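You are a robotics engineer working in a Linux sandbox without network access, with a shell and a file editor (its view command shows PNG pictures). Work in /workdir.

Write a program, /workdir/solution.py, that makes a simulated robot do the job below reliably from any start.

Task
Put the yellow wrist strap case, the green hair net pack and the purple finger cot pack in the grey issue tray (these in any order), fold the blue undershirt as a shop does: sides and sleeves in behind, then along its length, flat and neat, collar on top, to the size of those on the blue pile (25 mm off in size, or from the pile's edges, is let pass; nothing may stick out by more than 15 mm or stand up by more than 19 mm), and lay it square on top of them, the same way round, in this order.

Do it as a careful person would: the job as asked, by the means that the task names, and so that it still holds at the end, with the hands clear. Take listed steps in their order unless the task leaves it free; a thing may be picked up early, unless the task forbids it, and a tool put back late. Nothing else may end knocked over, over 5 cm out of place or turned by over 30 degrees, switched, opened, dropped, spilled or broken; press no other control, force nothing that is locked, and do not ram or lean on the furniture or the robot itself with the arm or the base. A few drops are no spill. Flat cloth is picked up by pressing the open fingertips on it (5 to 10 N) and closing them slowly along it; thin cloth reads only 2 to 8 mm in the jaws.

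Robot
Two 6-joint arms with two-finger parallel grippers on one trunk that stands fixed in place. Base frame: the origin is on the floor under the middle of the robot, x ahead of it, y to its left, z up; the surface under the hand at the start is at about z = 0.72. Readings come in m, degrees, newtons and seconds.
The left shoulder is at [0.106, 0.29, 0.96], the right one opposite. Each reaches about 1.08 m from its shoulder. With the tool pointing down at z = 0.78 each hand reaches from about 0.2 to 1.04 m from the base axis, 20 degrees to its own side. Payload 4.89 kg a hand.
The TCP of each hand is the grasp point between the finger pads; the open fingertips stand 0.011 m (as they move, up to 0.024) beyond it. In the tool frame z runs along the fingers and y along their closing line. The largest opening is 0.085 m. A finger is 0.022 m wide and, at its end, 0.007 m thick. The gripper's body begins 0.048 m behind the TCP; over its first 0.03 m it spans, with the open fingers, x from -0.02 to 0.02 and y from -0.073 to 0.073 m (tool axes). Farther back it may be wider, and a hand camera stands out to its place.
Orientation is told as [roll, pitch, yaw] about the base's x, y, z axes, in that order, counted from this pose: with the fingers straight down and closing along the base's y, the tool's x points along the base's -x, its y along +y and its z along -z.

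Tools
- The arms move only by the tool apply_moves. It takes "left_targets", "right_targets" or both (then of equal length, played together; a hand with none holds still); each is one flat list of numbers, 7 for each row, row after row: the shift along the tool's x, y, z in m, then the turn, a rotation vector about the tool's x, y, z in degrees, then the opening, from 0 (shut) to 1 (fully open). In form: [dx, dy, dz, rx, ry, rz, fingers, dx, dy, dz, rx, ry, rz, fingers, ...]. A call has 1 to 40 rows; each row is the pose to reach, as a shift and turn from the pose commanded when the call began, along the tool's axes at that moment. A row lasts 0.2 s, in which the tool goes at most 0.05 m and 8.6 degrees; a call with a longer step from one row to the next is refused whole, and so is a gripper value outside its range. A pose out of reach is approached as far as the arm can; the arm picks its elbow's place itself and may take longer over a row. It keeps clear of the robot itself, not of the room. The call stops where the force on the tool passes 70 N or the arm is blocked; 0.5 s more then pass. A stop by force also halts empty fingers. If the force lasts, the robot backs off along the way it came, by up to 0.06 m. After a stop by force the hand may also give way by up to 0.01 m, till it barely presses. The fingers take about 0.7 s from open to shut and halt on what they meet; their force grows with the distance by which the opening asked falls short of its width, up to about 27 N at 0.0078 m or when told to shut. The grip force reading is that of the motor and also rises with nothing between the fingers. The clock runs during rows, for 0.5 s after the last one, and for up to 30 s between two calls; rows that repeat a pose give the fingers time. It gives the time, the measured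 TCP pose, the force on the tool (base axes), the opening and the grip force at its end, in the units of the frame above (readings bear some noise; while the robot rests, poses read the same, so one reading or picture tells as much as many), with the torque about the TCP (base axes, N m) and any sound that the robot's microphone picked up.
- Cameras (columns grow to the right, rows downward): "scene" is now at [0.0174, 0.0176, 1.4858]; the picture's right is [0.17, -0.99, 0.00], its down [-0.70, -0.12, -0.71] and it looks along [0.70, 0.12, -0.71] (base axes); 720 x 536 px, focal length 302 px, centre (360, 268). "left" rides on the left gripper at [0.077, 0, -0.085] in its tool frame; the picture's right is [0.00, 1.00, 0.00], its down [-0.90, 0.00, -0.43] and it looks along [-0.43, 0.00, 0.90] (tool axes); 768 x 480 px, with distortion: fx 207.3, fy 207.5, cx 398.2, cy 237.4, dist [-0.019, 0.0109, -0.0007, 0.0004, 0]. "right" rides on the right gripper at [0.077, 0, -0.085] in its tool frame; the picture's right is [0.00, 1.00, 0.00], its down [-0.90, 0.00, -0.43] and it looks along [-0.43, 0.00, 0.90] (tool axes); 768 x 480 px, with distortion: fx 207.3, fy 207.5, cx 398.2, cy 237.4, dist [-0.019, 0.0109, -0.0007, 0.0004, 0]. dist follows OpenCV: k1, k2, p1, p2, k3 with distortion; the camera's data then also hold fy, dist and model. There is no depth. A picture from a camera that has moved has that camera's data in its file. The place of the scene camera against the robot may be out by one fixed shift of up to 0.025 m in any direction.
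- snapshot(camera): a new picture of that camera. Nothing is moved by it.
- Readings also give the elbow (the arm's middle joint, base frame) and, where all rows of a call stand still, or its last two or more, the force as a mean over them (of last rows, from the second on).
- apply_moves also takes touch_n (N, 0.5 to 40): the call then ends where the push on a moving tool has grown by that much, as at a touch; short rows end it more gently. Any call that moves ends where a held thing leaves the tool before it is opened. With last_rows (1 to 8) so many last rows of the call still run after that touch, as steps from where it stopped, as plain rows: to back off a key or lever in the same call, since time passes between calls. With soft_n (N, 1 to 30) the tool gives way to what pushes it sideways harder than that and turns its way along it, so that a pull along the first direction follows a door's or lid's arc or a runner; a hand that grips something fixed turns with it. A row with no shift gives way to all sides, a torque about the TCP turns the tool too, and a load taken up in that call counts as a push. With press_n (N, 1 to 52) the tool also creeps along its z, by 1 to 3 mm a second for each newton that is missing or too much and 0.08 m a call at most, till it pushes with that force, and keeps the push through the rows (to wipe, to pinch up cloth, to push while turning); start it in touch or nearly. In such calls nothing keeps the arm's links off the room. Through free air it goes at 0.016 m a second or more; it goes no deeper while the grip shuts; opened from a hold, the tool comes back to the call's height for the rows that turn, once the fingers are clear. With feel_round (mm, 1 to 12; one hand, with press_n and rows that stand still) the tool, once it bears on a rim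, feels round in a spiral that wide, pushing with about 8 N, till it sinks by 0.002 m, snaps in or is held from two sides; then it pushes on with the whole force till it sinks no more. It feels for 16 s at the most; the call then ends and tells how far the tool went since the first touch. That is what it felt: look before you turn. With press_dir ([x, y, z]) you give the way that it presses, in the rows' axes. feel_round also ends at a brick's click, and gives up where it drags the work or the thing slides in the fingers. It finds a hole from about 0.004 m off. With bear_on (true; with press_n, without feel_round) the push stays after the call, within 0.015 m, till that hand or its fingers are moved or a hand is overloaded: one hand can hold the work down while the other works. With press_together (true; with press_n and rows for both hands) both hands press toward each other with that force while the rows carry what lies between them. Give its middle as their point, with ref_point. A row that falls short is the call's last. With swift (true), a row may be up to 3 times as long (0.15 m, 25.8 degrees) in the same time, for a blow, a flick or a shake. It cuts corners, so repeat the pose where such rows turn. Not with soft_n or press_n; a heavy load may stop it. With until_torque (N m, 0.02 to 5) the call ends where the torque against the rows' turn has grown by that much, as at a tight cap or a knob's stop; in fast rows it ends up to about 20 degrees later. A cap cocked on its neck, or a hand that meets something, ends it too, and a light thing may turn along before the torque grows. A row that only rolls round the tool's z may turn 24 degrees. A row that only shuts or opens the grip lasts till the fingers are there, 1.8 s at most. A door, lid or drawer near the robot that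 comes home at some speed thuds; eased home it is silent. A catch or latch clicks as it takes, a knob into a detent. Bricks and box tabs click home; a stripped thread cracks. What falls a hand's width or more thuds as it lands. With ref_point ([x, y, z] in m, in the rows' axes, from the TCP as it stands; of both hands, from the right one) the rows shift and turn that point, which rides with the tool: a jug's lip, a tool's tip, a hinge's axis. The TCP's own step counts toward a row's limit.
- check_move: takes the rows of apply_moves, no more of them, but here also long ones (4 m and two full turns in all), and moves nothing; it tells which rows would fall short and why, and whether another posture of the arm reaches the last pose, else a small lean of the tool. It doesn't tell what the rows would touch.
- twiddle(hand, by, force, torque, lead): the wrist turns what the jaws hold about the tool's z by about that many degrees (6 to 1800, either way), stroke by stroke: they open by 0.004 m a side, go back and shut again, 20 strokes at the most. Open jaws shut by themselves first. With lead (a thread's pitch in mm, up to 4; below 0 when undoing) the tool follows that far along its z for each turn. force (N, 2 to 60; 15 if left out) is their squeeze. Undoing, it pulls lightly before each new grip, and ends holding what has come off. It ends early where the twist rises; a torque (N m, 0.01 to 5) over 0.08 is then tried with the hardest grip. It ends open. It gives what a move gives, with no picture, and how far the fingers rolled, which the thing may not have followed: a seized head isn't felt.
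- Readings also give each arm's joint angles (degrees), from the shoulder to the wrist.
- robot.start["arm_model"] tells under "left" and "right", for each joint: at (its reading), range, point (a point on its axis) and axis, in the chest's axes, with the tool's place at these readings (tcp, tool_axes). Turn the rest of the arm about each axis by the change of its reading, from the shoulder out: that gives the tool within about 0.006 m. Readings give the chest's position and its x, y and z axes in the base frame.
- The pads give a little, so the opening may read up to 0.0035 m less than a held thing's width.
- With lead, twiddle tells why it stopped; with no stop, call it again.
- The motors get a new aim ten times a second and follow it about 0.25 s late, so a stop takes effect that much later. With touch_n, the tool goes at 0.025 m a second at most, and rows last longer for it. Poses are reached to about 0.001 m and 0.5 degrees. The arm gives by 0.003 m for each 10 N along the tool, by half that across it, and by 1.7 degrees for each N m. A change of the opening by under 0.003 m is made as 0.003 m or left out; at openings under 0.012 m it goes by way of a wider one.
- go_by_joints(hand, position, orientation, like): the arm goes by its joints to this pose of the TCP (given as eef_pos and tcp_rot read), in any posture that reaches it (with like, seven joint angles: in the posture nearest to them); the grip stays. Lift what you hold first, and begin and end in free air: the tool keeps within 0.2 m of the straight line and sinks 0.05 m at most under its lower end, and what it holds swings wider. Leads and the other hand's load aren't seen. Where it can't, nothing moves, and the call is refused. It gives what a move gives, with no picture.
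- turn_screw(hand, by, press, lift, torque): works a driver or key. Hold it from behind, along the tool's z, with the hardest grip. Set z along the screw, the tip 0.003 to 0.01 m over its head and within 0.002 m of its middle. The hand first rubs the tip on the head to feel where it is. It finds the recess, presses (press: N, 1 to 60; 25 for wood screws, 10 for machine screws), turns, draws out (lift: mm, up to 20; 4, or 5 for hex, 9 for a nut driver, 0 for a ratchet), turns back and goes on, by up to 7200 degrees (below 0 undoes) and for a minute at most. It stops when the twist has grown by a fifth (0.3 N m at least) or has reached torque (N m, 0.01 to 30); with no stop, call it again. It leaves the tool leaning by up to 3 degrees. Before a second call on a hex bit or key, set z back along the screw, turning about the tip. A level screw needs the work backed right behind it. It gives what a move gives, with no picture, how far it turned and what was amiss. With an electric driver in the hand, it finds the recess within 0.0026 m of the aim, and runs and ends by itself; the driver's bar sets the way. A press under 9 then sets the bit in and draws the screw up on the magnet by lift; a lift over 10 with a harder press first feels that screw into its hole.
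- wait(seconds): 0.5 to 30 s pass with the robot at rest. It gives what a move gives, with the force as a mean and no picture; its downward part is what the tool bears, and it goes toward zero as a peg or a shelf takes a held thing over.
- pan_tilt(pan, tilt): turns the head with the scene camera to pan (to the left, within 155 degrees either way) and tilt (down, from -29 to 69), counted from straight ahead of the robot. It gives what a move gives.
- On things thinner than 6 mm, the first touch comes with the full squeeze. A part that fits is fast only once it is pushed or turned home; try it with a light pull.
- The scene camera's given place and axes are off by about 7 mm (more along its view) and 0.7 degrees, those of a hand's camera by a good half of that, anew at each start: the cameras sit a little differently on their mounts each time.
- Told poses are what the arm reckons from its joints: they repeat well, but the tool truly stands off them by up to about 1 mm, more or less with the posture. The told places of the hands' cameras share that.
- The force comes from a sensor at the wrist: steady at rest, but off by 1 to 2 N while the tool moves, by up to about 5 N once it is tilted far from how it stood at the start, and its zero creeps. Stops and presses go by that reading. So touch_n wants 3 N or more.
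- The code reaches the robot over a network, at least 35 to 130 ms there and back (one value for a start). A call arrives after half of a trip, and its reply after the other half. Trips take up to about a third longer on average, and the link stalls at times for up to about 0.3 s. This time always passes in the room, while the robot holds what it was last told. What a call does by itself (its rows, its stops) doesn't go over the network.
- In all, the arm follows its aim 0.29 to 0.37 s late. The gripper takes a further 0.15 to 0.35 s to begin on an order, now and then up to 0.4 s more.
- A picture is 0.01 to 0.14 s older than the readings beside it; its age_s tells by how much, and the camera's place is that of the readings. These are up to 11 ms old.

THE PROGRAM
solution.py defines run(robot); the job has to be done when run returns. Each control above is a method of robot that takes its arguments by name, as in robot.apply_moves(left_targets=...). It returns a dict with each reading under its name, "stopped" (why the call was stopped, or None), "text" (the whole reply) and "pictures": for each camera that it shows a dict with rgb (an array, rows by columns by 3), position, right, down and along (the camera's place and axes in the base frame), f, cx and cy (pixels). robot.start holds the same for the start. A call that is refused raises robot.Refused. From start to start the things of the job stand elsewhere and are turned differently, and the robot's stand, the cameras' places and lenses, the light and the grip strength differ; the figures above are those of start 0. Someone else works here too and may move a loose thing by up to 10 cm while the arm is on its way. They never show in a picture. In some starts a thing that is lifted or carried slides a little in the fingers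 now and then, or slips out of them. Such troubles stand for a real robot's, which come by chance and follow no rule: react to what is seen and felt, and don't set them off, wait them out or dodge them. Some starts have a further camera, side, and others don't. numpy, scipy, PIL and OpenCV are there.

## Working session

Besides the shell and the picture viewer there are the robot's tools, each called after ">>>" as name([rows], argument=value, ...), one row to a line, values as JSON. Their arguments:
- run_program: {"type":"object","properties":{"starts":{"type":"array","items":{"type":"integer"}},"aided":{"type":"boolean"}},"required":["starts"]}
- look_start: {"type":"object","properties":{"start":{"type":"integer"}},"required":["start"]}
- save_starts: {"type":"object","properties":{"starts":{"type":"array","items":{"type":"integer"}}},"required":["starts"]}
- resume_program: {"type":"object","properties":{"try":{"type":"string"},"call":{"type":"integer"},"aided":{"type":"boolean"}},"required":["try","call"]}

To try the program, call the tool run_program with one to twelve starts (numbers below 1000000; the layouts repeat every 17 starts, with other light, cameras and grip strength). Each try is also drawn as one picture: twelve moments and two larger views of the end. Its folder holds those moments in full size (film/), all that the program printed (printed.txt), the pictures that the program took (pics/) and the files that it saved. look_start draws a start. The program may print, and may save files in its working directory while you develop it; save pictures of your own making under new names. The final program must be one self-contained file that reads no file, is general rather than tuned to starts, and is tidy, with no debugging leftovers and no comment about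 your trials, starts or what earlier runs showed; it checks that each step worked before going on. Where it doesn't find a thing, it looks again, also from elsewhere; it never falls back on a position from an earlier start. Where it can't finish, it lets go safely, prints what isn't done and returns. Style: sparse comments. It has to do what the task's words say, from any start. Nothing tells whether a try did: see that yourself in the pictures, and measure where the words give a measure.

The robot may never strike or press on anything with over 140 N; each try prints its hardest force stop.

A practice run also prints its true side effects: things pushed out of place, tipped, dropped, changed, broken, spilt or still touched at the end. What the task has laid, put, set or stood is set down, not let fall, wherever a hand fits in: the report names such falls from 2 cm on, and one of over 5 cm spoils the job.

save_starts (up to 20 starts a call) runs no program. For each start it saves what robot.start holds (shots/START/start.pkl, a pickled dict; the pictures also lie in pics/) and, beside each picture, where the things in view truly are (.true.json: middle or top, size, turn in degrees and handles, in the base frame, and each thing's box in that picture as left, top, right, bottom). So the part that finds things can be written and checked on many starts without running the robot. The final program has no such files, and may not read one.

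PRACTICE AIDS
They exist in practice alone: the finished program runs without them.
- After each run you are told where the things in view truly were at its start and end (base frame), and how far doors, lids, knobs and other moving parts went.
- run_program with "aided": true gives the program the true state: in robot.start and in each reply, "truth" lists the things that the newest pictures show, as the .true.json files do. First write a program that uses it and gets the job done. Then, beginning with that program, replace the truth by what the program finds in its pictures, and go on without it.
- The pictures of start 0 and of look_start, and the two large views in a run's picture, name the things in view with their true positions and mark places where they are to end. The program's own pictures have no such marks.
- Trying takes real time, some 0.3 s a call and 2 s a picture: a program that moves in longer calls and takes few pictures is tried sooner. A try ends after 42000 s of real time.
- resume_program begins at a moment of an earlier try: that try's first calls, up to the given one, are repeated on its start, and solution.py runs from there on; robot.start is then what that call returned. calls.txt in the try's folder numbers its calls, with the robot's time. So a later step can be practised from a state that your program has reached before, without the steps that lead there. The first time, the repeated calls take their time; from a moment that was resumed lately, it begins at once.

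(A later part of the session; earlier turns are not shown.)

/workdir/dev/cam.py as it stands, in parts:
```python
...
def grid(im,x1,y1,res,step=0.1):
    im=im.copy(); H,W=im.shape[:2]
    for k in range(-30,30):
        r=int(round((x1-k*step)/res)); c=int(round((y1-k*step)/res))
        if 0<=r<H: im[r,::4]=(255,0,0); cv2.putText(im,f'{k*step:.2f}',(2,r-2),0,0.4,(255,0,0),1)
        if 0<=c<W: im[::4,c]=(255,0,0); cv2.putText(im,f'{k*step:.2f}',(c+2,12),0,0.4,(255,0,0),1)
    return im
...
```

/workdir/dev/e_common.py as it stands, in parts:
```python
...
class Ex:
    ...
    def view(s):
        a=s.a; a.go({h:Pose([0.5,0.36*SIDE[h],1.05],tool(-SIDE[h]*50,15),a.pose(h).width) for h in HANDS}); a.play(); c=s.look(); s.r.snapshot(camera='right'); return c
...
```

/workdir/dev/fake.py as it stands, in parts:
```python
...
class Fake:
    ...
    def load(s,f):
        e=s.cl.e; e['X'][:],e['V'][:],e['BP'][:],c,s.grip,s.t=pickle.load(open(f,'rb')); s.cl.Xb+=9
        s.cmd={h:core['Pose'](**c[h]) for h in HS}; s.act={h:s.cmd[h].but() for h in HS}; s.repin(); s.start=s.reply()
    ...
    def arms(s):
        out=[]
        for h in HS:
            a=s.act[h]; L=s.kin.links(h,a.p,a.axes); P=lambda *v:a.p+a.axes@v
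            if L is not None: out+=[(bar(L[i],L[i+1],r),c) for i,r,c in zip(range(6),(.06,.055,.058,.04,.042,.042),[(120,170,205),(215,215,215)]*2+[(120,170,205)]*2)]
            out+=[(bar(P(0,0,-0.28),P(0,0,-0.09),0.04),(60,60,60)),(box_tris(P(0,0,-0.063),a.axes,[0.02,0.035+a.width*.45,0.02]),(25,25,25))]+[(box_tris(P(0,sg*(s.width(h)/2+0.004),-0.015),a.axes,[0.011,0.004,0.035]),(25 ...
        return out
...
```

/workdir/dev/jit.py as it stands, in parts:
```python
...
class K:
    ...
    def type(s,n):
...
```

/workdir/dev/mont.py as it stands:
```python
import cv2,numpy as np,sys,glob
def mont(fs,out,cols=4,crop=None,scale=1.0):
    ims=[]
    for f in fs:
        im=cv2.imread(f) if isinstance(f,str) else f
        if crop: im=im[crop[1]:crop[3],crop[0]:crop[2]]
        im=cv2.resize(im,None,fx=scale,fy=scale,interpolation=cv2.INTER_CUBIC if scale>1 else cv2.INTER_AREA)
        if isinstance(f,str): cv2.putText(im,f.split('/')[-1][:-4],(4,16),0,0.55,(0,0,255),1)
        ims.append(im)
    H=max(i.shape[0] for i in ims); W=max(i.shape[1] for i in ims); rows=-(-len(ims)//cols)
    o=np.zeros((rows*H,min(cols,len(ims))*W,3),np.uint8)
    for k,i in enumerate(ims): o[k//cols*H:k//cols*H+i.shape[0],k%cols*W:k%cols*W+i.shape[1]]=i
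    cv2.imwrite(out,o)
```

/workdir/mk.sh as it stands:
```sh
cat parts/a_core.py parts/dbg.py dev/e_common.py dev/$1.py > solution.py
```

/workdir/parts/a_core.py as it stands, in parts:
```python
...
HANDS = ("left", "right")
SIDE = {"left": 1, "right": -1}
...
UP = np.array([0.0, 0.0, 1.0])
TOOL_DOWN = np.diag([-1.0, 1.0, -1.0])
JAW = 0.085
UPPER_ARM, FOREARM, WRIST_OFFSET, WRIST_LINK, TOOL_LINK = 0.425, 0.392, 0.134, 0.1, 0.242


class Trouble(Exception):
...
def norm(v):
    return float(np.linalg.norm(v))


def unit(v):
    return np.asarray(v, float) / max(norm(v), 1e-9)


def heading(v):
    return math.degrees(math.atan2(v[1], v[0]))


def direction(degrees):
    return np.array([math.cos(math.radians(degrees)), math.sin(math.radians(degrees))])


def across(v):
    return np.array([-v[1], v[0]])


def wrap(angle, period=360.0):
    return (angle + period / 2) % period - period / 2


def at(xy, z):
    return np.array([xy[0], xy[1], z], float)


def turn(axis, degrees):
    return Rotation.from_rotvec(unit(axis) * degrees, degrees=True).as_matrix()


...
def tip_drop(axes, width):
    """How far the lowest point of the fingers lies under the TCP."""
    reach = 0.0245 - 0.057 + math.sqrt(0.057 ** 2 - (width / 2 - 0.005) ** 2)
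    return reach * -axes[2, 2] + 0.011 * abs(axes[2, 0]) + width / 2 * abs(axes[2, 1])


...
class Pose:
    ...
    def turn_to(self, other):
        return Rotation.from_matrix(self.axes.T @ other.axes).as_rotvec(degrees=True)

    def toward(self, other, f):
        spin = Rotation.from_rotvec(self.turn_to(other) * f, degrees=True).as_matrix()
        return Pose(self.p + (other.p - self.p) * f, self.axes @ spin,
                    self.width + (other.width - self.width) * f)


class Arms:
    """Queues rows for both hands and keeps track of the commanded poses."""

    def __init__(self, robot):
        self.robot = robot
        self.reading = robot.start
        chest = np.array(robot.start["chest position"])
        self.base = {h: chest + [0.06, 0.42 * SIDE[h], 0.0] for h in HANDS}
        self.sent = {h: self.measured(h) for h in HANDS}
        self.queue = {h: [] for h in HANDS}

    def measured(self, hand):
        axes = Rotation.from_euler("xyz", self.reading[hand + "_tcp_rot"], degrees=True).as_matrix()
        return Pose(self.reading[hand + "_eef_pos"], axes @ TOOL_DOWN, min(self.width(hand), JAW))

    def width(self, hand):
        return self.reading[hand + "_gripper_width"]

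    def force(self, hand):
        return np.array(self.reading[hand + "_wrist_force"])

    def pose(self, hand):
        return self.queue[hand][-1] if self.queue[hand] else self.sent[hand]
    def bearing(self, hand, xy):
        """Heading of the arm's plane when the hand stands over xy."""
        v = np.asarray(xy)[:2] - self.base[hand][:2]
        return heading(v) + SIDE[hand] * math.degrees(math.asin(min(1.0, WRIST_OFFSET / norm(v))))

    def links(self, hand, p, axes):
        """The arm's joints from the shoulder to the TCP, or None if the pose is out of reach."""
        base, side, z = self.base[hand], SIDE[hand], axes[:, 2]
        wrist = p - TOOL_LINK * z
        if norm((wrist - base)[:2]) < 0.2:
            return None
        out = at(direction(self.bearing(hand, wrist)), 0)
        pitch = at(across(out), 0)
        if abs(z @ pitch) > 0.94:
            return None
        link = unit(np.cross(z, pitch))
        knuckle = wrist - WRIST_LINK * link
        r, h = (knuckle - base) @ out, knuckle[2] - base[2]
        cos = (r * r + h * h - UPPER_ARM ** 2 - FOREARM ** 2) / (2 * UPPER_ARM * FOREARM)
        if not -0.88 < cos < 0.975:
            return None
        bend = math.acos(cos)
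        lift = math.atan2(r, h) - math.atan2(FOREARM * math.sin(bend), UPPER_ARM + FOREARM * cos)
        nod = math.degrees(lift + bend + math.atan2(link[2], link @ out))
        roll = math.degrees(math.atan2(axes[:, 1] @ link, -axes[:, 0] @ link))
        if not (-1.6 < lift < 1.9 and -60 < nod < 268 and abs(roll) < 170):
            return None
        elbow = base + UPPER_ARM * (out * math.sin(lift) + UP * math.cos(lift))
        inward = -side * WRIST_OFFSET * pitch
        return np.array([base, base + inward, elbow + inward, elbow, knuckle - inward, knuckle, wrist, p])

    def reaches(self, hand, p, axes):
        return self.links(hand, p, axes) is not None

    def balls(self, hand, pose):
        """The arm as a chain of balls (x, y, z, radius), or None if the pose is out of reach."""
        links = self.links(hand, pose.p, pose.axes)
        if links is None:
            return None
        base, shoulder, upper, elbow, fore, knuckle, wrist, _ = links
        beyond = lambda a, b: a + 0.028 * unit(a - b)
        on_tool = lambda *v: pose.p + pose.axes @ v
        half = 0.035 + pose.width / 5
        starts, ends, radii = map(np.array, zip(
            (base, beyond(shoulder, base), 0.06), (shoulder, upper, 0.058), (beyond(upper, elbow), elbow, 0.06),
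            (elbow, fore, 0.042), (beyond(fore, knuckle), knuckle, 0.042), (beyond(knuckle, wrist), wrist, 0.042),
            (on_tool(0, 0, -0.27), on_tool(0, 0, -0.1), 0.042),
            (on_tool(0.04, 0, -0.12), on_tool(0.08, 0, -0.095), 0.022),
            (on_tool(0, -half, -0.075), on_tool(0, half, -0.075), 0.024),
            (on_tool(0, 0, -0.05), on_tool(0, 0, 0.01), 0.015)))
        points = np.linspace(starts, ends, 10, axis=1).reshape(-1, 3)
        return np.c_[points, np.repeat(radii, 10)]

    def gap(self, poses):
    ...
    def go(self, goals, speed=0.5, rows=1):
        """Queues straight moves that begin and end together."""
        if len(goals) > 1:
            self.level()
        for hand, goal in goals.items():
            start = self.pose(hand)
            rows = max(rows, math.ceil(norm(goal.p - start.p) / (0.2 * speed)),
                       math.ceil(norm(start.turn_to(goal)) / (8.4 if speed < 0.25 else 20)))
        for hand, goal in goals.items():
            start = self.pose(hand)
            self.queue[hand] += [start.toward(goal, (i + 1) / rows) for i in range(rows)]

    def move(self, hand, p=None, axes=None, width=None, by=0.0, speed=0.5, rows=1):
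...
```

```bash
cd /workdir && python - <<'E'
s=open('parts/a_core.py').read()
s=s.replace('''JAW = 0.085
''','''JAW = 0.085
TABLE_HEIGHT = 0.72
''')
s=s.replace('''    """Queues rows for both hands and keeps track of the commanded poses."""

    def __init__(self, robot):
        self.robot = robot
        self.reading = robot.start
        chest = np.array(robot.start["chest position"])
        self.base = {h: chest + [0.06, 0.42 * SIDE[h], 0.0] for h in HANDS}
        self.sent = {h: self.measured(h) for h in HANDS}
        self.queue = {h: [] for h in HANDS}

    def measured(self, hand):
        axes = Rotation.from_euler("xyz", self.reading[hand + "_tcp_rot"], degrees=True).as_matrix()
        return Pose(self.reading[hand + "_eef_pos"], axes @ TOOL_DOWN, min(self.width(hand), JAW))
''','''    """Queues rows for both hands, in the table's frame: x from its front edge, z from its top."""

    def __init__(self, robot):
        self.robot = robot
        self.reading = robot.start
        self.queue = {h: [] for h in HANDS}
        self.wall = math.inf
        self.set_frame(UP * TABLE_HEIGHT, np.eye(3))

    def set_frame(self, origin, frame):
        self.origin, self.frame = origin, frame
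        chest = np.array(self.reading["chest position"])
        self.base = {h: self.local(chest + [0.06, 0.42 * SIDE[h], 0.0]) for h in HANDS}
        self.sent = {h: self.measured(h) for h in HANDS}

    def local(self, point):
        return (np.asarray(point) - self.origin) @ self.frame

    def measured(self, hand):
        axes = Rotation.from_euler("xyz", self.reading[hand + "_tcp_rot"], degrees=True).as_matrix()
        return Pose(self.local(self.reading[hand + "_eef_pos"]), self.frame.T @ axes @ TOOL_DOWN,
                    min(self.width(hand), JAW))
''')
s=s.replace('''return np.array(self.reading[hand + "_wrist_force"])''','''return self.reading[hand + "_wrist_force"] @ self.frame''')
s=s.replace('''    def toward(self, other, f):
        spin = Rotation.from_rotvec(self.turn_to(other) * f, degrees=True).as_matrix()
        return Pose(self.p + (other.p - self.p) * f, self.axes @ spin,
                    self.width + (other.width - self.width) * f)
''','''    def toward(self, other, f, spin):
        return Pose(self.p + (other.p - self.p) * f, self.axes @ turn(spin, norm(spin) * f),
                    self.width + (other.width - self.width) * f)
''')
s=s.replace('''        roll = math.degrees(math.atan2(axes[:, 1] @ link, -axes[:, 0] @ link))
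        if not (-1.6 < lift < 1.9 and -60 < nod < 268 and abs(roll) < 170):''','''        if not (-1.6 < lift < 1.9 and -60 < nod < 268 and axes[:, 0] @ link < 0.985):''')
s=s.replace('''    def reaches(self, hand, p, axes):
        return self.links(hand, p, axes) is not None
''','''    def roll(self, hand, pose):
        z = pose.axes[:, 2]
        link = np.cross(z, at(direction(self.bearing(hand, pose.p - TOOL_LINK * z) + 90), 0))
        return heading([-pose.axes[:, 0] @ link, pose.axes[:, 1] @ link])

    def reaches(self, hand, pose):
        return self.balls(hand, pose) is not None
''')
s=s.replace('''        points = np.linspace(starts, ends, 10, axis=1).reshape(-1, 3)
        return np.c_[points, np.repeat(radii, 10)]
''','''        balls = np.c_[np.linspace(starts, ends, 10, axis=1).reshape(-1, 3), np.repeat(radii, 10)]
        return balls if (balls[:, 1] + balls[:, 3]).max() < self.wall else None
''')
s=s.replace('''        for hand, goal in goals.items():
            start = self.pose(hand)
            rows = max(rows, math.ceil(norm(goal.p - start.p) / (0.2 * speed)),
                       math.ceil(norm(start.turn_to(goal)) / (8.4 if speed < 0.25 else 20)))
        for hand, goal in goals.items():
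            start = self.pose(hand)
            self.queue[hand] += [start.toward(goal, (i + 1) / rows) for i in range(rows)]
''','''        spins = {}
        for hand, goal in goals.items():
            start = self.pose(hand)
            spins[hand] = start.turn_to(goal)
            if abs(self.roll(hand, goal) - self.roll(hand, start) - spins[hand][2]) > 180:
                spins[hand] -= 360 * unit(spins[hand])
            rows = max(rows, math.ceil(norm(goal.p - start.p) / (0.2 * speed)),
                       math.ceil(norm(spins[hand]) / (8.4 if speed < 0.25 else 20)))
        for hand, goal in goals.items():
            start = self.pose(hand)
            self.queue[hand] += [start.toward(goal, (i + 1) / rows, spins[hand]) for i in range(rows)]
''')
open('parts/a_core.py','w').write(s)
E
cat > parts/b_see.py <<'E'


# ---------------------------------------------------------------- pictures

# Ranges of ln(B/R) and of ln(G/sqrt(RB)) after white balance.
HUES = {
    "blue": ((0.25, 1.3), (-0.16, 0.2)),
    "yellow": ((-9.0, -0.55), (0.05, 9.0)),
    "green": ((-0.4, 9.0), (0.24, 9.0)),
    "purple": ((0.0, 9.0), (-9.0, -0.22)),
}
CUBE = np.array([[x, y, z] for z in (1, -1) for x, y in ((-1, 1), (-1, -1), (1, -1), (1, 1))], float)
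BALL = np.vstack([CUBE / 3 ** 0.5, np.eye(3), -np.eye(3)]) * 1.2


def disc(radius):
    return cv2.getStructuringElement(cv2.MORPH_ELLIPSE, (2 * radius + 1,) * 2)


def grown(mask, radius):
    return cv2.dilate(mask.astype(np.uint8), disc(radius)) > 0


def opened(mask, radius):
    return cv2.morphologyEx(mask.astype(np.uint8), cv2.MORPH_OPEN, disc(radius)) > 0


def blobs(mask, least):
    """The connected parts of at least that many pixels, the largest first."""
    count, labels, stats, _ = cv2.connectedComponentsWithStats(mask.astype(np.uint8))
    order = sorted(range(1, count), key=lambda i: -stats[i, cv2.CC_STAT_AREA])
    return [labels == i for i in order if stats[i, cv2.CC_STAT_AREA] >= least]


def border(mask):
    contours, _ = cv2.findContours(mask.astype(np.uint8), cv2.RETR_EXTERNAL, cv2.CHAIN_APPROX_NONE)
    return max(contours, key=cv2.contourArea)[:, 0]


def hull(points):
    return points[cv2.convexHull(points.astype(np.float32), returnPoints=False)[:, 0]]


def outside(polygon, points):
    """How far the points lie outside a convex, counter-clockwise polygon."""
    sides = np.roll(polygon, -1, axis=0) - polygon
    normals = sides[:, ::-1] * [1, -1] / np.linalg.norm(sides, axis=1, keepdims=True).clip(1e-9)
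    return (points @ normals.T - (polygon * normals).sum(axis=1)).max(axis=-1)


class Box:
    """Stands on the table; its length runs along the heading `yaw`."""

    def __init__(self, x, y, yaw, length, width, height):
        self.xy, self.yaw, self.length, self.width, self.height = np.array([x, y]), yaw, length, width, height

    @classmethod
    def around(cls, points, height):
        (x, y), (a, b), yaw = cv2.minAreaRect((points * 1000).astype(np.float32))
        return cls(x / 1000, y / 1000, wrap(yaw + 90 * (b > a), 180), max(a, b) / 1000, min(a, b) / 1000, height)

    def point(self, along, aside):
        return self.xy + along * direction(self.yaw) + aside * direction(self.yaw + 90)

    def corners(self):
        return np.array([self.point(a * self.length / 2, b * self.width / 2) for a, b, _ in CUBE[:4]])

    def outside(self, points):
        return outside(self.corners(), np.asarray(points)[..., :2])

    def shadow(self, eye):
        """What the box hides of the table from that eye."""
        foot = self.corners()
        return hull(np.vstack([foot, eye[:2] + (foot - eye[:2]) * eye[2] / (eye[2] - self.height)]))


class View:
    """A picture, redrawn as a map of the plane at a height over the table."""

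    STEP = 0.002

    def __init__(self, arms, camera, picture, x=(-0.1, 0.76), y=(-1.0, 0.8), height=0.0):
        self.picture, self.height = picture, height
        self.eye = arms.local(picture["position"])
        self.axes = np.array([picture[k] for k in ("right", "down", "along")]) @ arms.frame
        self.corner = np.array([x[0], y[0]])
        self.grid = np.stack(np.meshgrid(np.arange(*x, self.STEP), np.arange(*y, self.STEP)), -1).astype(np.float32)
        pixels = self.project(np.insert(self.grid, 2, height, axis=2))
        free = 1 - self.robot_mask(arms, camera)
        self.seen = cv2.remap(free, pixels, None, cv2.INTER_NEAREST) > 0
        rgb = cv2.remap(cv2.GaussianBlur(np.float32(picture["rgb"]), (0, 0), 0.6), pixels, None, cv2.INTER_LINEAR) + 2
        bright = rgb[::4, ::4][self.seen[::4, ::4]]
        if len(bright) < 100:
            raise Trouble(f"the {camera} camera does not see the table")
        bright = bright[bright.min(axis=1) >= np.percentile(bright.min(axis=1), 60)]
        self.rgb = rgb / np.median(bright, axis=0)
        red, green, blue = cv2.split(np.log(cv2.GaussianBlur(self.rgb, (0, 0), 0.7)))
        self.cool, self.verdant = blue - red, green - (red + blue) / 2
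        self.light = self.rgb.mean(axis=2)

    def project(self, points):
        c = self.picture
        q = (points - np.float32(self.eye)) @ np.float32(self.axes.T)
        x, y = (np.clip(q[..., i] / q[..., 2].clip(0.003), -6, 6) for i in (0, 1))
        k1, k2, p1, p2, k3 = np.zeros(5) if c.get("dist") is None else c["dist"]
        r = np.minimum(x * x + y * y, 6)
        k = 1 + r * (k1 + r * (k2 + r * k3))
        x, y = x * k + 2 * p1 * x * y + p2 * (r + 2 * x * x), y * k + 2 * p2 * x * y + p1 * (r + 2 * y * y)
        return np.stack([c["f"] * x + c["cx"], c.get("fy", c["f"]) * y + c["cy"]], -1).astype(np.float32)

    def robot_mask(self, arms, camera):
        mask = np.zeros(np.shape(self.picture["rgb"])[:2], np.uint8)
        solids = []
        for hand in HANDS:
            pose = arms.measured(hand)
            half, tip = pose.width / 2, tip_drop(TOOL_DOWN, pose.width)
            for side in (1, -1):
                for middle, size in (([0, half + 0.007, tip - 0.025], [0.015, 0.013, 0.029]),
                                     ([0, half * 0.8 + 0.016, tip - 0.07], [0.021, 0.034, 0.027]),
                                     ([0, 0.03, -0.09], [0.036, 0.04, 0.014])):
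                    solids.append(pose.p + (np.multiply(middle, [1, side, 1]) + CUBE * size) @ pose.axes.T)
            balls = arms.balls(hand, pose)
            for ball in [] if balls is None else balls[:60 if hand == camera else 90]:
                solids.append(ball[:3] + BALL * (ball[3] + (0.005 if camera in HANDS else 0.025)))
        for solid in solids:
            if (solid.mean(axis=0) - self.eye) @ self.axes[2] > 0.01:
                cv2.fillConvexPoly(mask, hull(self.project(solid)).astype(np.int32), 1)
        return mask

    def mask(self, colour):
        (a, b), (c, d) = HUES[colour]
        return self.seen & (a < self.cool) & (self.cool < b) & (c < self.verdant) & (self.verdant < d) & (self.light > 0.1)

    def sample(self, image, points):
        cells = (np.asarray(points) - self.corner) / self.STEP
        return ndimage.map_coordinates(np.float32(image), np.moveaxis(cells[..., ::-1], -1, 0), order=1)

    def outline(self, mask):
        """The mask's border on the table, and where it is a true edge of the thing."""
        cells = border(mask)
        return self.corner + cells * self.STEP, ~grown(~self.seen, 2)[cells[:, 1], cells[:, 0]]

    def covered_by(self, box, margin):
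        return outside(box.shadow(self.eye), self.grid) < margin

    def fit_box(self, mask, height, like=None):
        """The box whose outline the mask shows, and the misfit; `like` fixes its size."""
        solid = cv2.fillConvexPoly(np.zeros(mask.shape, np.uint8), hull(np.argwhere(mask)[:, ::-1]), 1)
        points, true = self.outline((solid > 0) & self.seen)
        if true.mean() < (0.5 if like else 0.85):
            return None, math.inf
        guess = Box.around(self.eye[:2] + (points - self.eye[:2]) * (1 - height / 2 / self.eye[2]), height)
        size = [like.length, like.width] if like else []

        def misfit(values):
            return outside(Box(*values, *size, height).shadow(self.eye), points[true][::2]) + self.STEP / 2

        fit = min((optimize.least_squares(misfit, start, loss="soft_l1", f_scale=0.002,
                                          x_scale=[1, 1, 1000, 1, 1][:len(start)], max_nfev=30)
                   for start in ([*guess.xy, guess.yaw + spin, guess.length, guess.width][:5 - len(size)]
                                 for spin in (0, 45, 90, -45))), key=lambda fit: fit.cost)
        return Box.around(Box(*fit.x, *size, height).corners(), height), float(np.abs(fit.fun).mean())


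def find_edge(view, headings):
    """The table's front edge, as the heading of its normal and its distance from the origin."""
    level = np.minimum(view.rgb.min(axis=2), 0.85)
    things = grown(opened(view.mask("blue"), 2), 8)
    level = cv2.GaussianBlur(np.where(view.seen & ~things, level, np.nan), (0, 0), 1.2)
    slope = np.nan_to_num(np.stack(np.gradient(level)[::-1], -1))
    strong = np.linalg.norm(slope, axis=2) > 0.012
    points, slope = view.grid[strong], slope[strong]
    best = (0.0, None, None)
    for angle in headings:
        depth, rise = points @ direction(angle), slope @ direction(angle)
        votes = ndimage.gaussian_filter1d(np.histogram(depth, 2000, (-0.5, 1.5), weights=rise)[0], 3)
        best = max(best, (votes.max(), angle, votes.argmax() / 1000 - 0.4995), key=lambda b: b[0])
    return best


def find_pack(view, colour):
    mask = opened(view.mask(colour) & (view.grid[..., 0] > 0.006), 1)
    for blob in blobs(grown(mask, 5), 250)[:3]:
        box, misfit = view.fit_box(blob & view.mask(colour) & (view.grid[..., 0] > 0.006), 0.028)
        if misfit < 0.003 and 0.055 < box.length < 0.11 and 0.02 < box.width < 0.068:
            return box
    return None


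def find_tray(view, like=None):
    table = cv2.medianBlur(np.uint8(np.where(view.seen & (view.grid[..., 0] > 0), view.light, 1).clip(0, 2) * 120), 151)
    dark = view.seen & (view.light * 120 < 0.74 * table) & (view.grid[..., 0] > 0.01)
    for colour in HUES:
        dark &= ~grown(opened(view.mask(colour), 2), 4)
    for blob in blobs(opened(dark, 2), 1500)[:5]:
        box, misfit = view.fit_box(blob, 0.035, like)
        if misfit < 0.003 and 0.17 < box.length < 0.26 and 0.11 < box.width < 0.18:
            return box
    return None
E
cat > dev/lib.py <<'E'
import glob,pickle,json,time,sys
from mont import mont
exec(''.join(open(f).read() for f in sorted(glob.glob('/workdir/parts/?_*.py'))))
def start(s): return pickle.load(open(f'/workdir/shots/{s}/start.pkl','rb'))
def truth(s): return {t['name']:t for c in ('left','right','scene') for t in json.load(open(f'/workdir/shots/{s}/pics/000_{c}.true.json'))['things']}
def R(st): return type('R',(),{'start':st})
def show(v,polys=(),label='',mask=None,scale=1,pts=()):
    im=(v.rgb*190).clip(0,255).astype(np.uint8)[...,::-1].copy(); im[~v.seen]=im[~v.seen]//2+np.uint8([0,0,50])
    if mask is not None: im[mask&grown(~mask,1)]=(0,255,255)
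    im=cv2.resize(im,None,fx=scale,fy=scale,interpolation=cv2.INTER_AREA if scale<1 else cv2.INTER_CUBIC); c=lambda p:((((np.array(p)-v.corner)/v.STEP+0.5)*scale-0.5)*8).astype(np.int32)
    for p in polys: cv2.polylines(im,[c(p)],True,(0,0,255),1,cv2.LINE_AA,3)
    for p in pts: cv2.circle(im,tuple(c(p[:2]).tolist()),24,(0,200,0),-1,cv2.LINE_AA,3)
    im=im.transpose(1,0,2)[::-1,::-1].copy()
    for i,l in enumerate(str(label).split('\n')): cv2.putText(im,l,(4,16+16*i),0,0.5,(0,255,255),1)
    return im
E
cat > dev/p1.py <<'E'
from lib import *
ims=[]
for s in range(17):
    st=start(s); a=Arms(R(st)); T=truth(s); t0=time.time(); out=[]
    for cam in ('scene','left','right'):
        v=View(a,cam,st['pictures'][cam],(-0.1,1.1),(-0.9,0.7)); sc,an,d=find_edge(v,np.arange(-70,70,0.5)); out.append((round(float(sc),1),float(an),round(float(d),3)))
    a.set_frame(a.origin+at(direction(an)*d,0),turn(UP,an)); t1=time.time()
    v=View(a,'right',st['pictures']['right']); P=[]
    for n,t in sorted(T.items()):
        if n[:4] in('blue','grey'): continue
        b=find_tray(v) if n=='tray' else find_pack(v,n.split()[0])
        if b: P.append(b.shadow(v.eye)); out.append(f"{n[0]}{np.round((b.xy-a.local(t.get('centre') or t['top'])[:2])*1000)}{wrap(b.yaw+an-t['yaw'],90):.0f} {b.length*1000:.0f}x{b.width*1000:.0f}")
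        else: out.append(n[0]+' none')
    print(s,*out,round(time.time()-t1,1)); ims.append(show(v,P,s,v.mask('blue'),0.45))
mont(ims,'/workdir/v/a.png',4)
E
cd dev && python p1.py
```

```text
0 (22.1, 0.5, 0.531) (13.8, 0.0, 0.554) (23.2, 0.5, 0.556) g[0. 1.]2 74x42 p[-1.  0.]7 70x26 t none y none 0.5
1 (19.7, 1.0, 0.5) (15.6, 0.0, 0.514) (23.6, 0.0, 0.507) g[-2. -4.]9 80x30 p none t none y none 0.3
2 (22.1, 0.5, 0.533) (15.9, 0.0, 0.552) (23.0, -0.5, 0.556) g[ 2. -4.]-1 82x42 p[ 2. -4.]-1 75x33 t none y none 0.2
3 (20.4, -0.5, 0.473) (18.2, 0.0, 0.504) (25.3, 0.5, 0.508) g none p none t none y none 0.3
4 (15.1, 0.0, 0.43) (16.5, 0.0, 0.459) (19.6, 0.5, 0.456) g[-3.  6.]1 84x44 p[-4.  6.]1 76x34 t none y none 0.2
5 (15.0, 0.5, 0.44) (17.2, -0.5, 0.453) (23.4, 0.0, 0.463) g[5. 2.]0 83x44 p[5. 2.]-0 76x34 t none y[ 2. -5.]10 78x27 0.2
6 (15.4, 0.5, 0.446) (13.7, -1.0, 0.451) (22.1, 0.0, 0.46) g[0. 2.]0 82x44 p[-0.  1.]0 75x32 t none y none 0.2
7 (20.5, 0.5, 0.483) (15.4, 0.0, 0.502) (23.8, 0.0, 0.5) g[-6. -2.]4 80x37 p none t none y none 0.2
8 (14.4, 0.0, 0.435) (17.6, 0.0, 0.449) (19.5, 0.0, 0.451) g[-4.  8.]-0 83x45 p[-6.  5.]6 74x24 t none y none 0.2
9 (22.1, -0.5, 0.48) (15.2, 0.5, 0.5) (26.1, 0.5, 0.511) g[-2. -0.]6 81x35 p[-1. -3.]7 70x26 t none y[-1. -3.]1 64x47 0.4
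10 (17.2, 0.0, 0.435) (16.2, -0.5, 0.444) (18.6, 0.5, 0.457) g[-3.  1.]2 82x43 p[-4. -3.]-6 71x26 t none y[-9. -6.]12 75x27 0.2
11 (14.3, 0.0, 0.417) (17.5, 0.0, 0.46) (24.0, 0.0, 0.463) g[ 3. -1.]-0 81x39 p[ 2. -5.]7 72x24 t none y[-1. -9.]16 74x24 0.3
12 (15.5, 0.0, 0.505) (15.6, -0.5, 0.497) (21.0, 0.5, 0.507) g[-8. -9.]0 79x43 p none t none y[ -6. -12.]3 64x44 0.6
13 (8.0, -45.0, 0.441) (9.0, 44.5, 0.506) (14.6, -45.0, 0.461) g[ 2. -5.]-3 73x39 p none t none y none 0.2
14 (10.6, -45.0, 0.546) (10.8, -44.5, 0.549) (14.3, -45.0, 0.565) g none p none t none y none 0.1
15 (14.1, -0.5, 0.43) (15.9, 0.0, 0.462) (21.4, 0.0, 0.449) g[-6.  9.]-0 84x41 p none t none y[-10.  -3.]19 78x23 0.6
16 (16.6, 0.0, 0.448) (15.2, -0.5, 0.462) (22.4, 0.0, 0.45) g[-9. -6.]0 83x44 p[-9. -8.]1 75x34 t none y[-11. -12.]2 63x45 0.2
```

View /workdir/v/a.png

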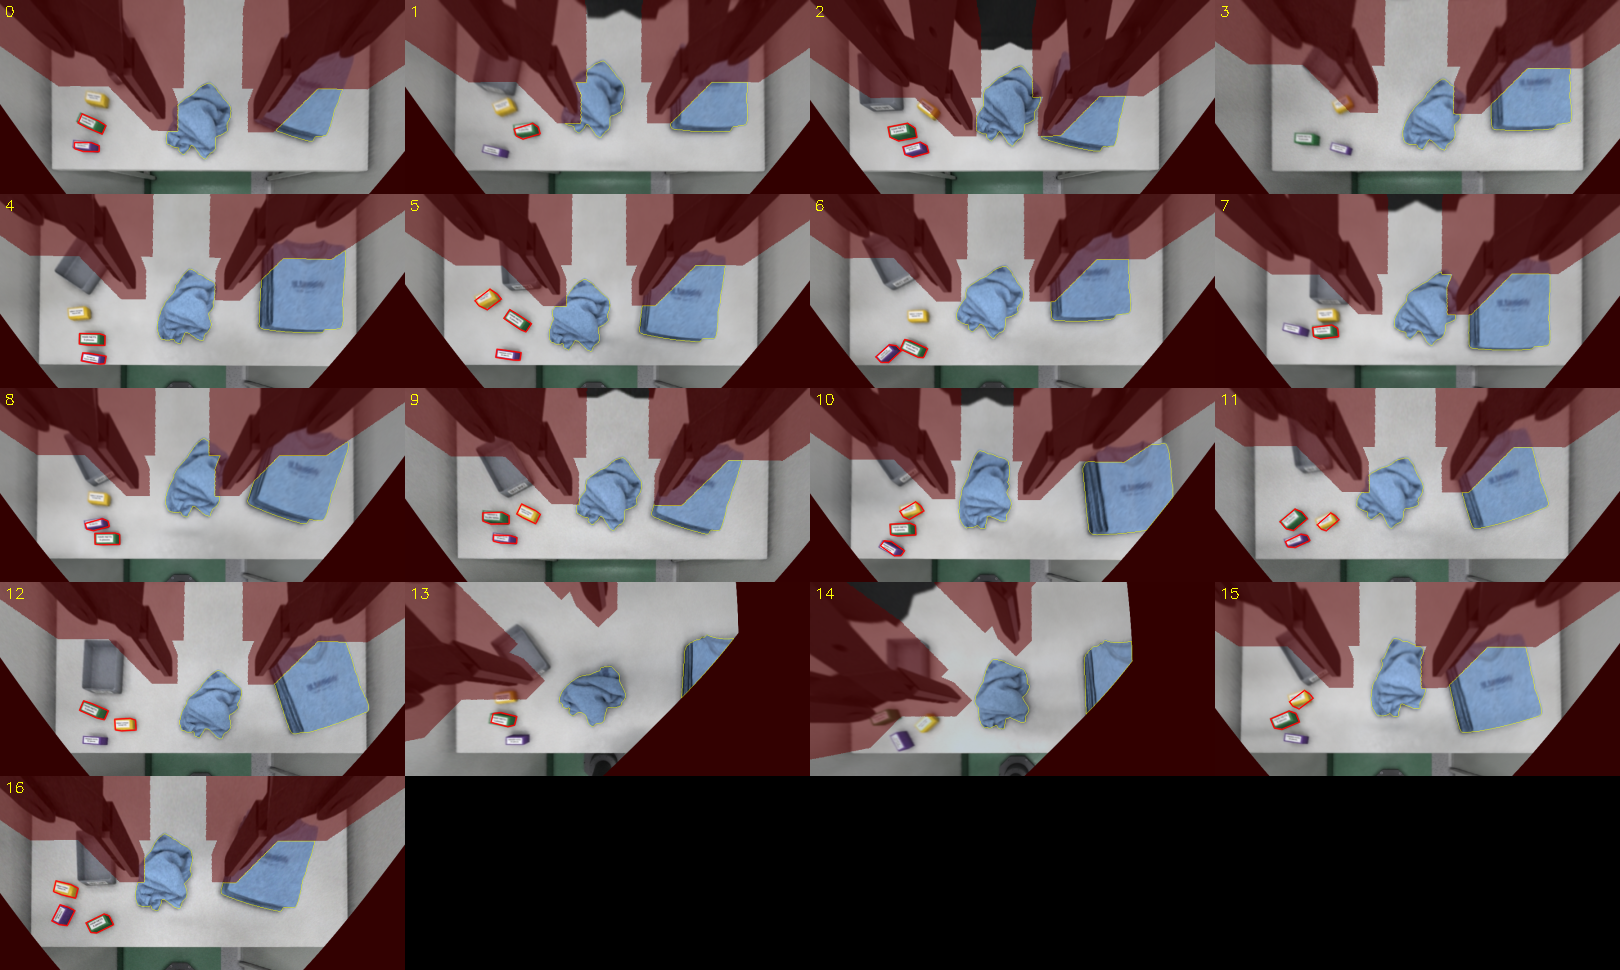

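```bash
cd /workdir && cat > dev/p2.py <<'E'
from lib import *
ims=[]
for s,h in ((7,'left'),(7,'right'),(8,'right'),(13,'left'),(16,'right'),(12,'right')):
    st=start(s); a=Arms(R(st)); v=View(a,h,st['pictures'][h],(0.2,1.1)); q=a.measured(h); k=3
    im=cv2.resize(st['pictures'][h]['rgb'][250:400,240:560,::-1],None,fx=k,fy=k,interpolation=cv2.INTER_CUBIC); im=(255*(im/255)**0.6).astype(np.uint8)
    for sd in(1,-1):
        for p in ([.011,.0425,.011],[-.011,.0425,.011],[.011,.0495,.011],[.011,.0425,-.0265],[-.011,.0425,-.0265],[.011,.0555,-.0265]):
            u=(v.project(q.p+q.axes@np.multiply(p,[1,sd,1]))-[240,250])*k; cv2.circle(im,tuple(u.astype(int).tolist()),3,(0,0,255),-1)
    ims.append(im)
mont(ims,'/workdir/v/a.png',2,scale=0.75)
E
cd dev; python p2.py
```

```text
(no output)
```

View /workdir/v/a.png

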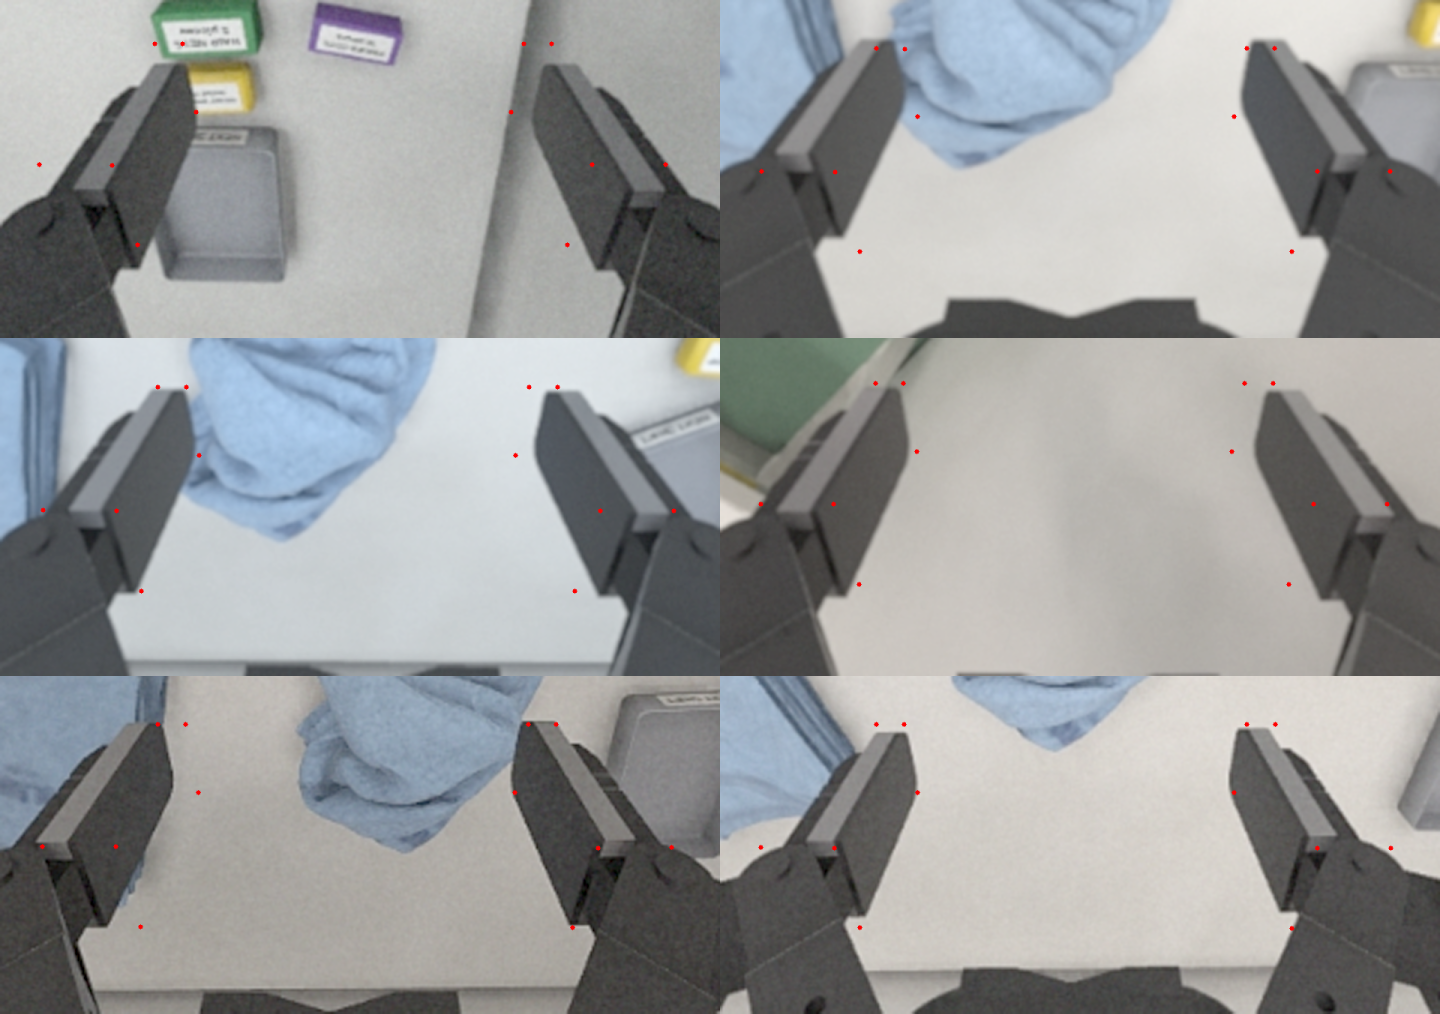

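```bash
cd /workdir && python - <<'E'
s=open('parts/b_see.py').read()
i=s.index('class View:'); j=s.index('    def mask(self, colour):')
s=s[:i]+'''class Camera:
    """A picture and the place it was taken from; `shift` corrects that place along the camera's axes."""

    def __init__(self, arms, name, picture, shift=(0.0, 0.0, 0.0)):
        self.arms, self.name, self.picture = arms, name, picture
        self.rgb = cv2.GaussianBlur(np.float32(picture["rgb"]), (0, 0), 0.6) + 2
        self.axes = np.array([picture[k] for k in ("right", "down", "along")]) @ arms.frame
        self.eye = arms.local(picture["position"]) + shift @ self.axes

    def project(self, points):
        c = self.picture
        q = (points - np.float32(self.eye)) @ np.float32(self.axes.T)
        x, y = (np.clip(q[..., i] / q[..., 2].clip(0.003), -6, 6) for i in (0, 1))
        k1, k2, p1, p2, k3 = [0.0] * 5 if c.get("dist") is None else c["dist"]
        r = np.minimum(x * x + y * y, 6)
        k = 1 + r * (k1 + r * (k2 + r * k3))
        x, y = x * k + 2 * p1 * x * y + p2 * (r + 2 * x * x), y * k + 2 * p2 * x * y + p1 * (r + 2 * y * y)
        return np.stack([c["f"] * x + c["cx"], (c.get("fy") or c["f"]) * y + c["cy"]], -1).astype(np.float32)

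    def mount_error(self):
        """The shift that makes the outline of the hand's own open fingertips fit its picture."""
        pose = self.arms.measured(self.name)
        half, tip = pose.width / 2, tip_drop(TOOL_DOWN, pose.width)
        pad = np.array([[0.011, half + 0.007, tip], [0.011, half, tip], [-0.011, half, tip],
                        [-0.011, half, tip - 0.035]])
        rim = np.linspace(pad[:-1], pad[1:], 8, axis=1)[:, 1:-1]
        rim = pose.p + np.vstack([rim, rim * [1, -1, 1]]) @ pose.axes.T
        sides = self.project(rim[:, -1]) - self.project(rim[:, 0])
        normals = np.array([across(unit(v)) * (1 if i < 3 else -1) for i, v in enumerate(sides)])
        slope = np.dstack(np.gradient(cv2.GaussianBlur(np.sqrt(self.rgb.max(axis=2)), (0, 0), 1.2))[::-1])
        best = np.zeros(3)
        for step in (0.0015, 0.0003):
            shifts = best + np.mgrid[-7:8, -7:8, -7:8].reshape(3, -1).T * step
            pixels = self.project(rim.reshape(-1, 3) - (shifts @ self.axes)[:, None])
            rise = cv2.remap(slope, pixels, None, cv2.INTER_LINEAR) * np.repeat(normals, rim.shape[1], axis=0)
            best = shifts[rise.sum(axis=(1, 2)).argmax()]
        return best

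    def robot_mask(self):
        mask = np.zeros(self.rgb.shape[:2], np.uint8)
        solids = []
        for hand in HANDS:
            pose = self.arms.measured(hand)
            half, tip = pose.width / 2, tip_drop(TOOL_DOWN, pose.width)
            slack = 0.0 if hand == self.name else 0.008 if self.name in HANDS else 0.03
            for side in (1, -1):
                for middle, size in (([0, half + 0.005, tip - 0.019], [0.0125, 0.007, 0.021]),
                                     ([0, half + 0.011, tip - 0.027], [0.011, 0.008, 0.02]),
                                     ([0, half + 0.018, tip - 0.056], [0.018, 0.017, 0.019]),
                                     ([0, half * 0.7 + 0.022, tip - 0.08], [0.02, 0.03, 0.016]),
                                     ([0, 0.015, -0.08], [0.034, 0.025, 0.012])):
                    corners = np.multiply(middle, [1, side, 1]) + CUBE * np.add(size, slack)
                    solids.append(pose.p + corners @ pose.axes.T)
            balls = self.arms.balls(hand, pose)
            for ball in [] if balls is None else balls[:60 if hand == self.name else 90]:
                solids.append(ball[:3] + BALL * (ball[3] + slack))
        for solid in solids:
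            if (solid.mean(axis=0) - self.eye) @ self.axes[2] > 0.01:
                cv2.fillConvexPoly(mask, hull(self.project(solid)).astype(np.int32), 1)
        return mask


class View:
    """A picture, redrawn as a map of the table."""

    STEP = 0.002

    def __init__(self, camera, x=(-0.1, 0.76), y=(-1.0, 0.8)):
        self.camera, self.eye = camera, camera.eye
        self.corner = np.array([x[0], y[0]])
        self.grid = np.stack(np.meshgrid(np.arange(*x, self.STEP), np.arange(*y, self.STEP)), -1).astype(np.float32)
        pixels = camera.project(np.insert(self.grid, 2, 0.0, axis=2))
        self.seen = cv2.remap(1 - camera.robot_mask(), pixels, None, cv2.INTER_NEAREST) > 0
        rgb = cv2.remap(camera.rgb, pixels, None, cv2.INTER_LINEAR, borderMode=cv2.BORDER_REPLICATE)
        bright = rgb[::4, ::4][self.seen[::4, ::4]]
        if len(bright) < 100:
            raise Trouble(f"the {camera.name} camera does not see the table")
        bright = bright[bright.min(axis=1) >= np.percentile(bright.min(axis=1), 65)]
        self.rgb = rgb / np.median(bright, axis=0)
        red, green, blue = cv2.split(np.log(cv2.GaussianBlur(self.rgb, (0, 0), 0.7)))
        self.cool, self.verdant = blue - red, green - (red + blue) / 2
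        self.light = self.rgb.mean(axis=2)

'''+s[j:]
s=s.replace('''    level = np.minimum(view.rgb.min(axis=2), 0.85)
    things = grown(opened(view.mask("blue"), 2), 8)
    level = cv2.GaussianBlur(np.where(view.seen & ~things, level, np.nan), (0, 0), 1.2)''','''    things = grown(opened(view.mask("blue"), 2), 8)
    level = cv2.GaussianBlur(np.where(view.seen & ~things, view.rgb.min(axis=2), np.nan), (0, 0), 1.2)''').replace('> 0.012\n','> 0.006\n').replace("The table's front edge, as the heading of its normal and its distance from the origin.","A table's edge: its strength, the heading of its inward normal and its offset along that.").replace('2000, (-0.5, 1.5)','2000, (-1, 1)').replace('- 0.4995','- 0.9995')
open('parts/b_see.py','w').write(s)
s=open('dev/p1.py').read()
s=s.replace("v=View(a,cam,st['pictures'][cam],(","sh=Camera(a,cam,st['pictures'][cam]).mount_error() if cam in HANDS else np.zeros(3); S.append(sh); v=View(Camera(a,cam,st['pictures'][cam],sh),(").replace("v=View(a,'right',st['pictures']['right'])","v=View(Camera(a,'right',st['pictures']['right'],sh)); out+=[np.round(sh*1000),np.round(find_edge(v,[-90]),3)]").replace('ims=[]','ims=[];S=[]')+'\nS=np.array(S); S=S[np.arange(len(S))%3>0]; print(S.mean(0),S.std(0))'
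open('dev/p1.py','w').write(s)
E
cd dev; python p1.py
```

```text
0 (21.5, 0.5, 0.531) (15.9, -0.5, 0.553) (29.6, 0.5, 0.556) [-3. -3.  2.] [  7.575 -90.     -0.56 ] g[-4. -6.]3 72x41 p[-5. -7.]8 69x25 t none y none 0.3
1 (19.3, 1.0, 0.5) (20.8, 0.0, 0.509) (28.8, 0.0, 0.504) [ 3. -2. -5.] [  5.937 -90.     -0.582] g[-4.  1.]9 81x30 p none t none y none 0.4
2 (21.3, 0.5, 0.533) (17.7, -0.5, 0.553) (29.7, -0.5, 0.556) [ 2. -0. -5.] [  6.461 -90.     -0.635] g[3. 4.]-1 84x43 p[1. 3.]-1 76x33 t none y none 0.2
3 (19.8, -0.5, 0.474) (21.5, 0.0, 0.505) (31.3, 0.5, 0.507) [ 6. -2. -4.] [  7.206 -90.     -0.556] g none p none t none y[-13.  -9.]10 78x21 0.5
4 (15.0, 0.0, 0.444) (18.8, 0.0, 0.452) (26.5, 0.0, 0.458) [-0. -2.  5.] [  8.419 -90.     -0.62 ] g[-3.  0.]1 82x43 p[ 0. -6.]-7 66x21 t none y none 0.3
5 (18.4, 0.5, 0.454) (21.1, -0.5, 0.452) (28.5, 0.0, 0.46) [ 1. -4. -2.] [  7.788 -90.     -0.626] g[1. 2.]0 83x44 p[2. 2.]-3 74x31 t none y[-2. -5.]12 78x27 0.2
6 (15.4, 0.0, 0.462) (15.2, -0.5, 0.454) (28.1, 0.0, 0.46) [-2. -2. -0.] [  7.384 -90.     -0.618] g[-1. -0.]0 83x44 p[-2. -1.]1 75x31 t none y none 0.2
7 (20.0, 0.5, 0.484) (18.1, 0.0, 0.503) (30.4, 0.0, 0.507) [1. 4. 6.] [  5.877 -90.     -0.562] g[-2. -5.]6 79x36 p none t none y none 0.4
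8 (19.4, 0.0, 0.45) (19.3, -0.5, 0.452) (24.8, 0.0, 0.458) [-2.  2.  7.] [  5.973 -90.     -0.622] g[0. 2.]-0 82x43 p[-4. -2.]7 73x23 t none y none 0.2
9 (21.8, -0.5, 0.48) (16.4, -0.5, 0.501) (34.5, 0.5, 0.508) [-1. -2. -6.] [  8.709 -90.     -0.574] g[-2.  5.]4 83x37 p[-4.  1.]7 70x26 t none y[-2. -0.]2 66x47 0.6
10 (16.8, 0.0, 0.434) (19.0, -0.5, 0.45) (26.0, 0.0, 0.458) [-1.  1. -0.] [  6.636 -90.     -0.622] g[-4. -0.]4 81x39 p[-3. -3.]-6 71x26 t none y[-8. -6.]14 76x27 0.4
11 (18.3, 0.0, 0.43) (23.0, 0.0, 0.46) (29.2, 0.0, 0.462) [ 1. -4. -2.] [  8.217 -90.     -0.62 ] g[-1. -1.]-1 81x39 p[-2. -4.]7 72x24 t none y[-5. -7.]10 74x26 0.4
12 (15.8, -0.5, 0.522) (17.8, -1.0, 0.498) (27.1, 0.5, 0.506) [ 1. -1. -3.] [  8.167 -90.     -0.554] g[-9. -5.]0 81x43 p none t none y[-8. -7.]2 66x44 0.3
13 (9.7, -45.0, 0.454) (9.2, 44.5, 0.509) (20.2, -45.0, 0.464) [ 2. -0.  4.] [  5.902 -90.     -0.568] g[ 3. -7.]-3 71x38 p[ 5. -8.]-8 64x24 t none y none 0.3
14 (9.7, -45.0, 0.546) (11.7, -44.5, 0.557) (19.5, -45.0, 0.562) [ 2. -3. -0.] [  2.096 -90.     -0.346] g none p none t none y none 0.2
15 (16.6, -0.5, 0.442) (18.9, 0.0, 0.46) (22.3, 0.0, 0.456) [-1. -1. 11.] [  6.462 -90.     -0.663] g[-5. -4.]0 82x40 p none t none y[-12. -14.]20 75x21 0.2
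16 (16.3, 0.0, 0.448) (20.1, 0.0, 0.462) (27.8, 0.0, 0.458) [4. 3. 7.] [  7.392 -90.     -0.655] g[-4. -7.]1 83x44 p[ -5. -10.]0 74x33 t none y[ -7. -14.]2 62x45 0.2
[ 0.00016765 -0.00129706  0.00094412] [0.00289418 0.0023842  0.00460589]
```

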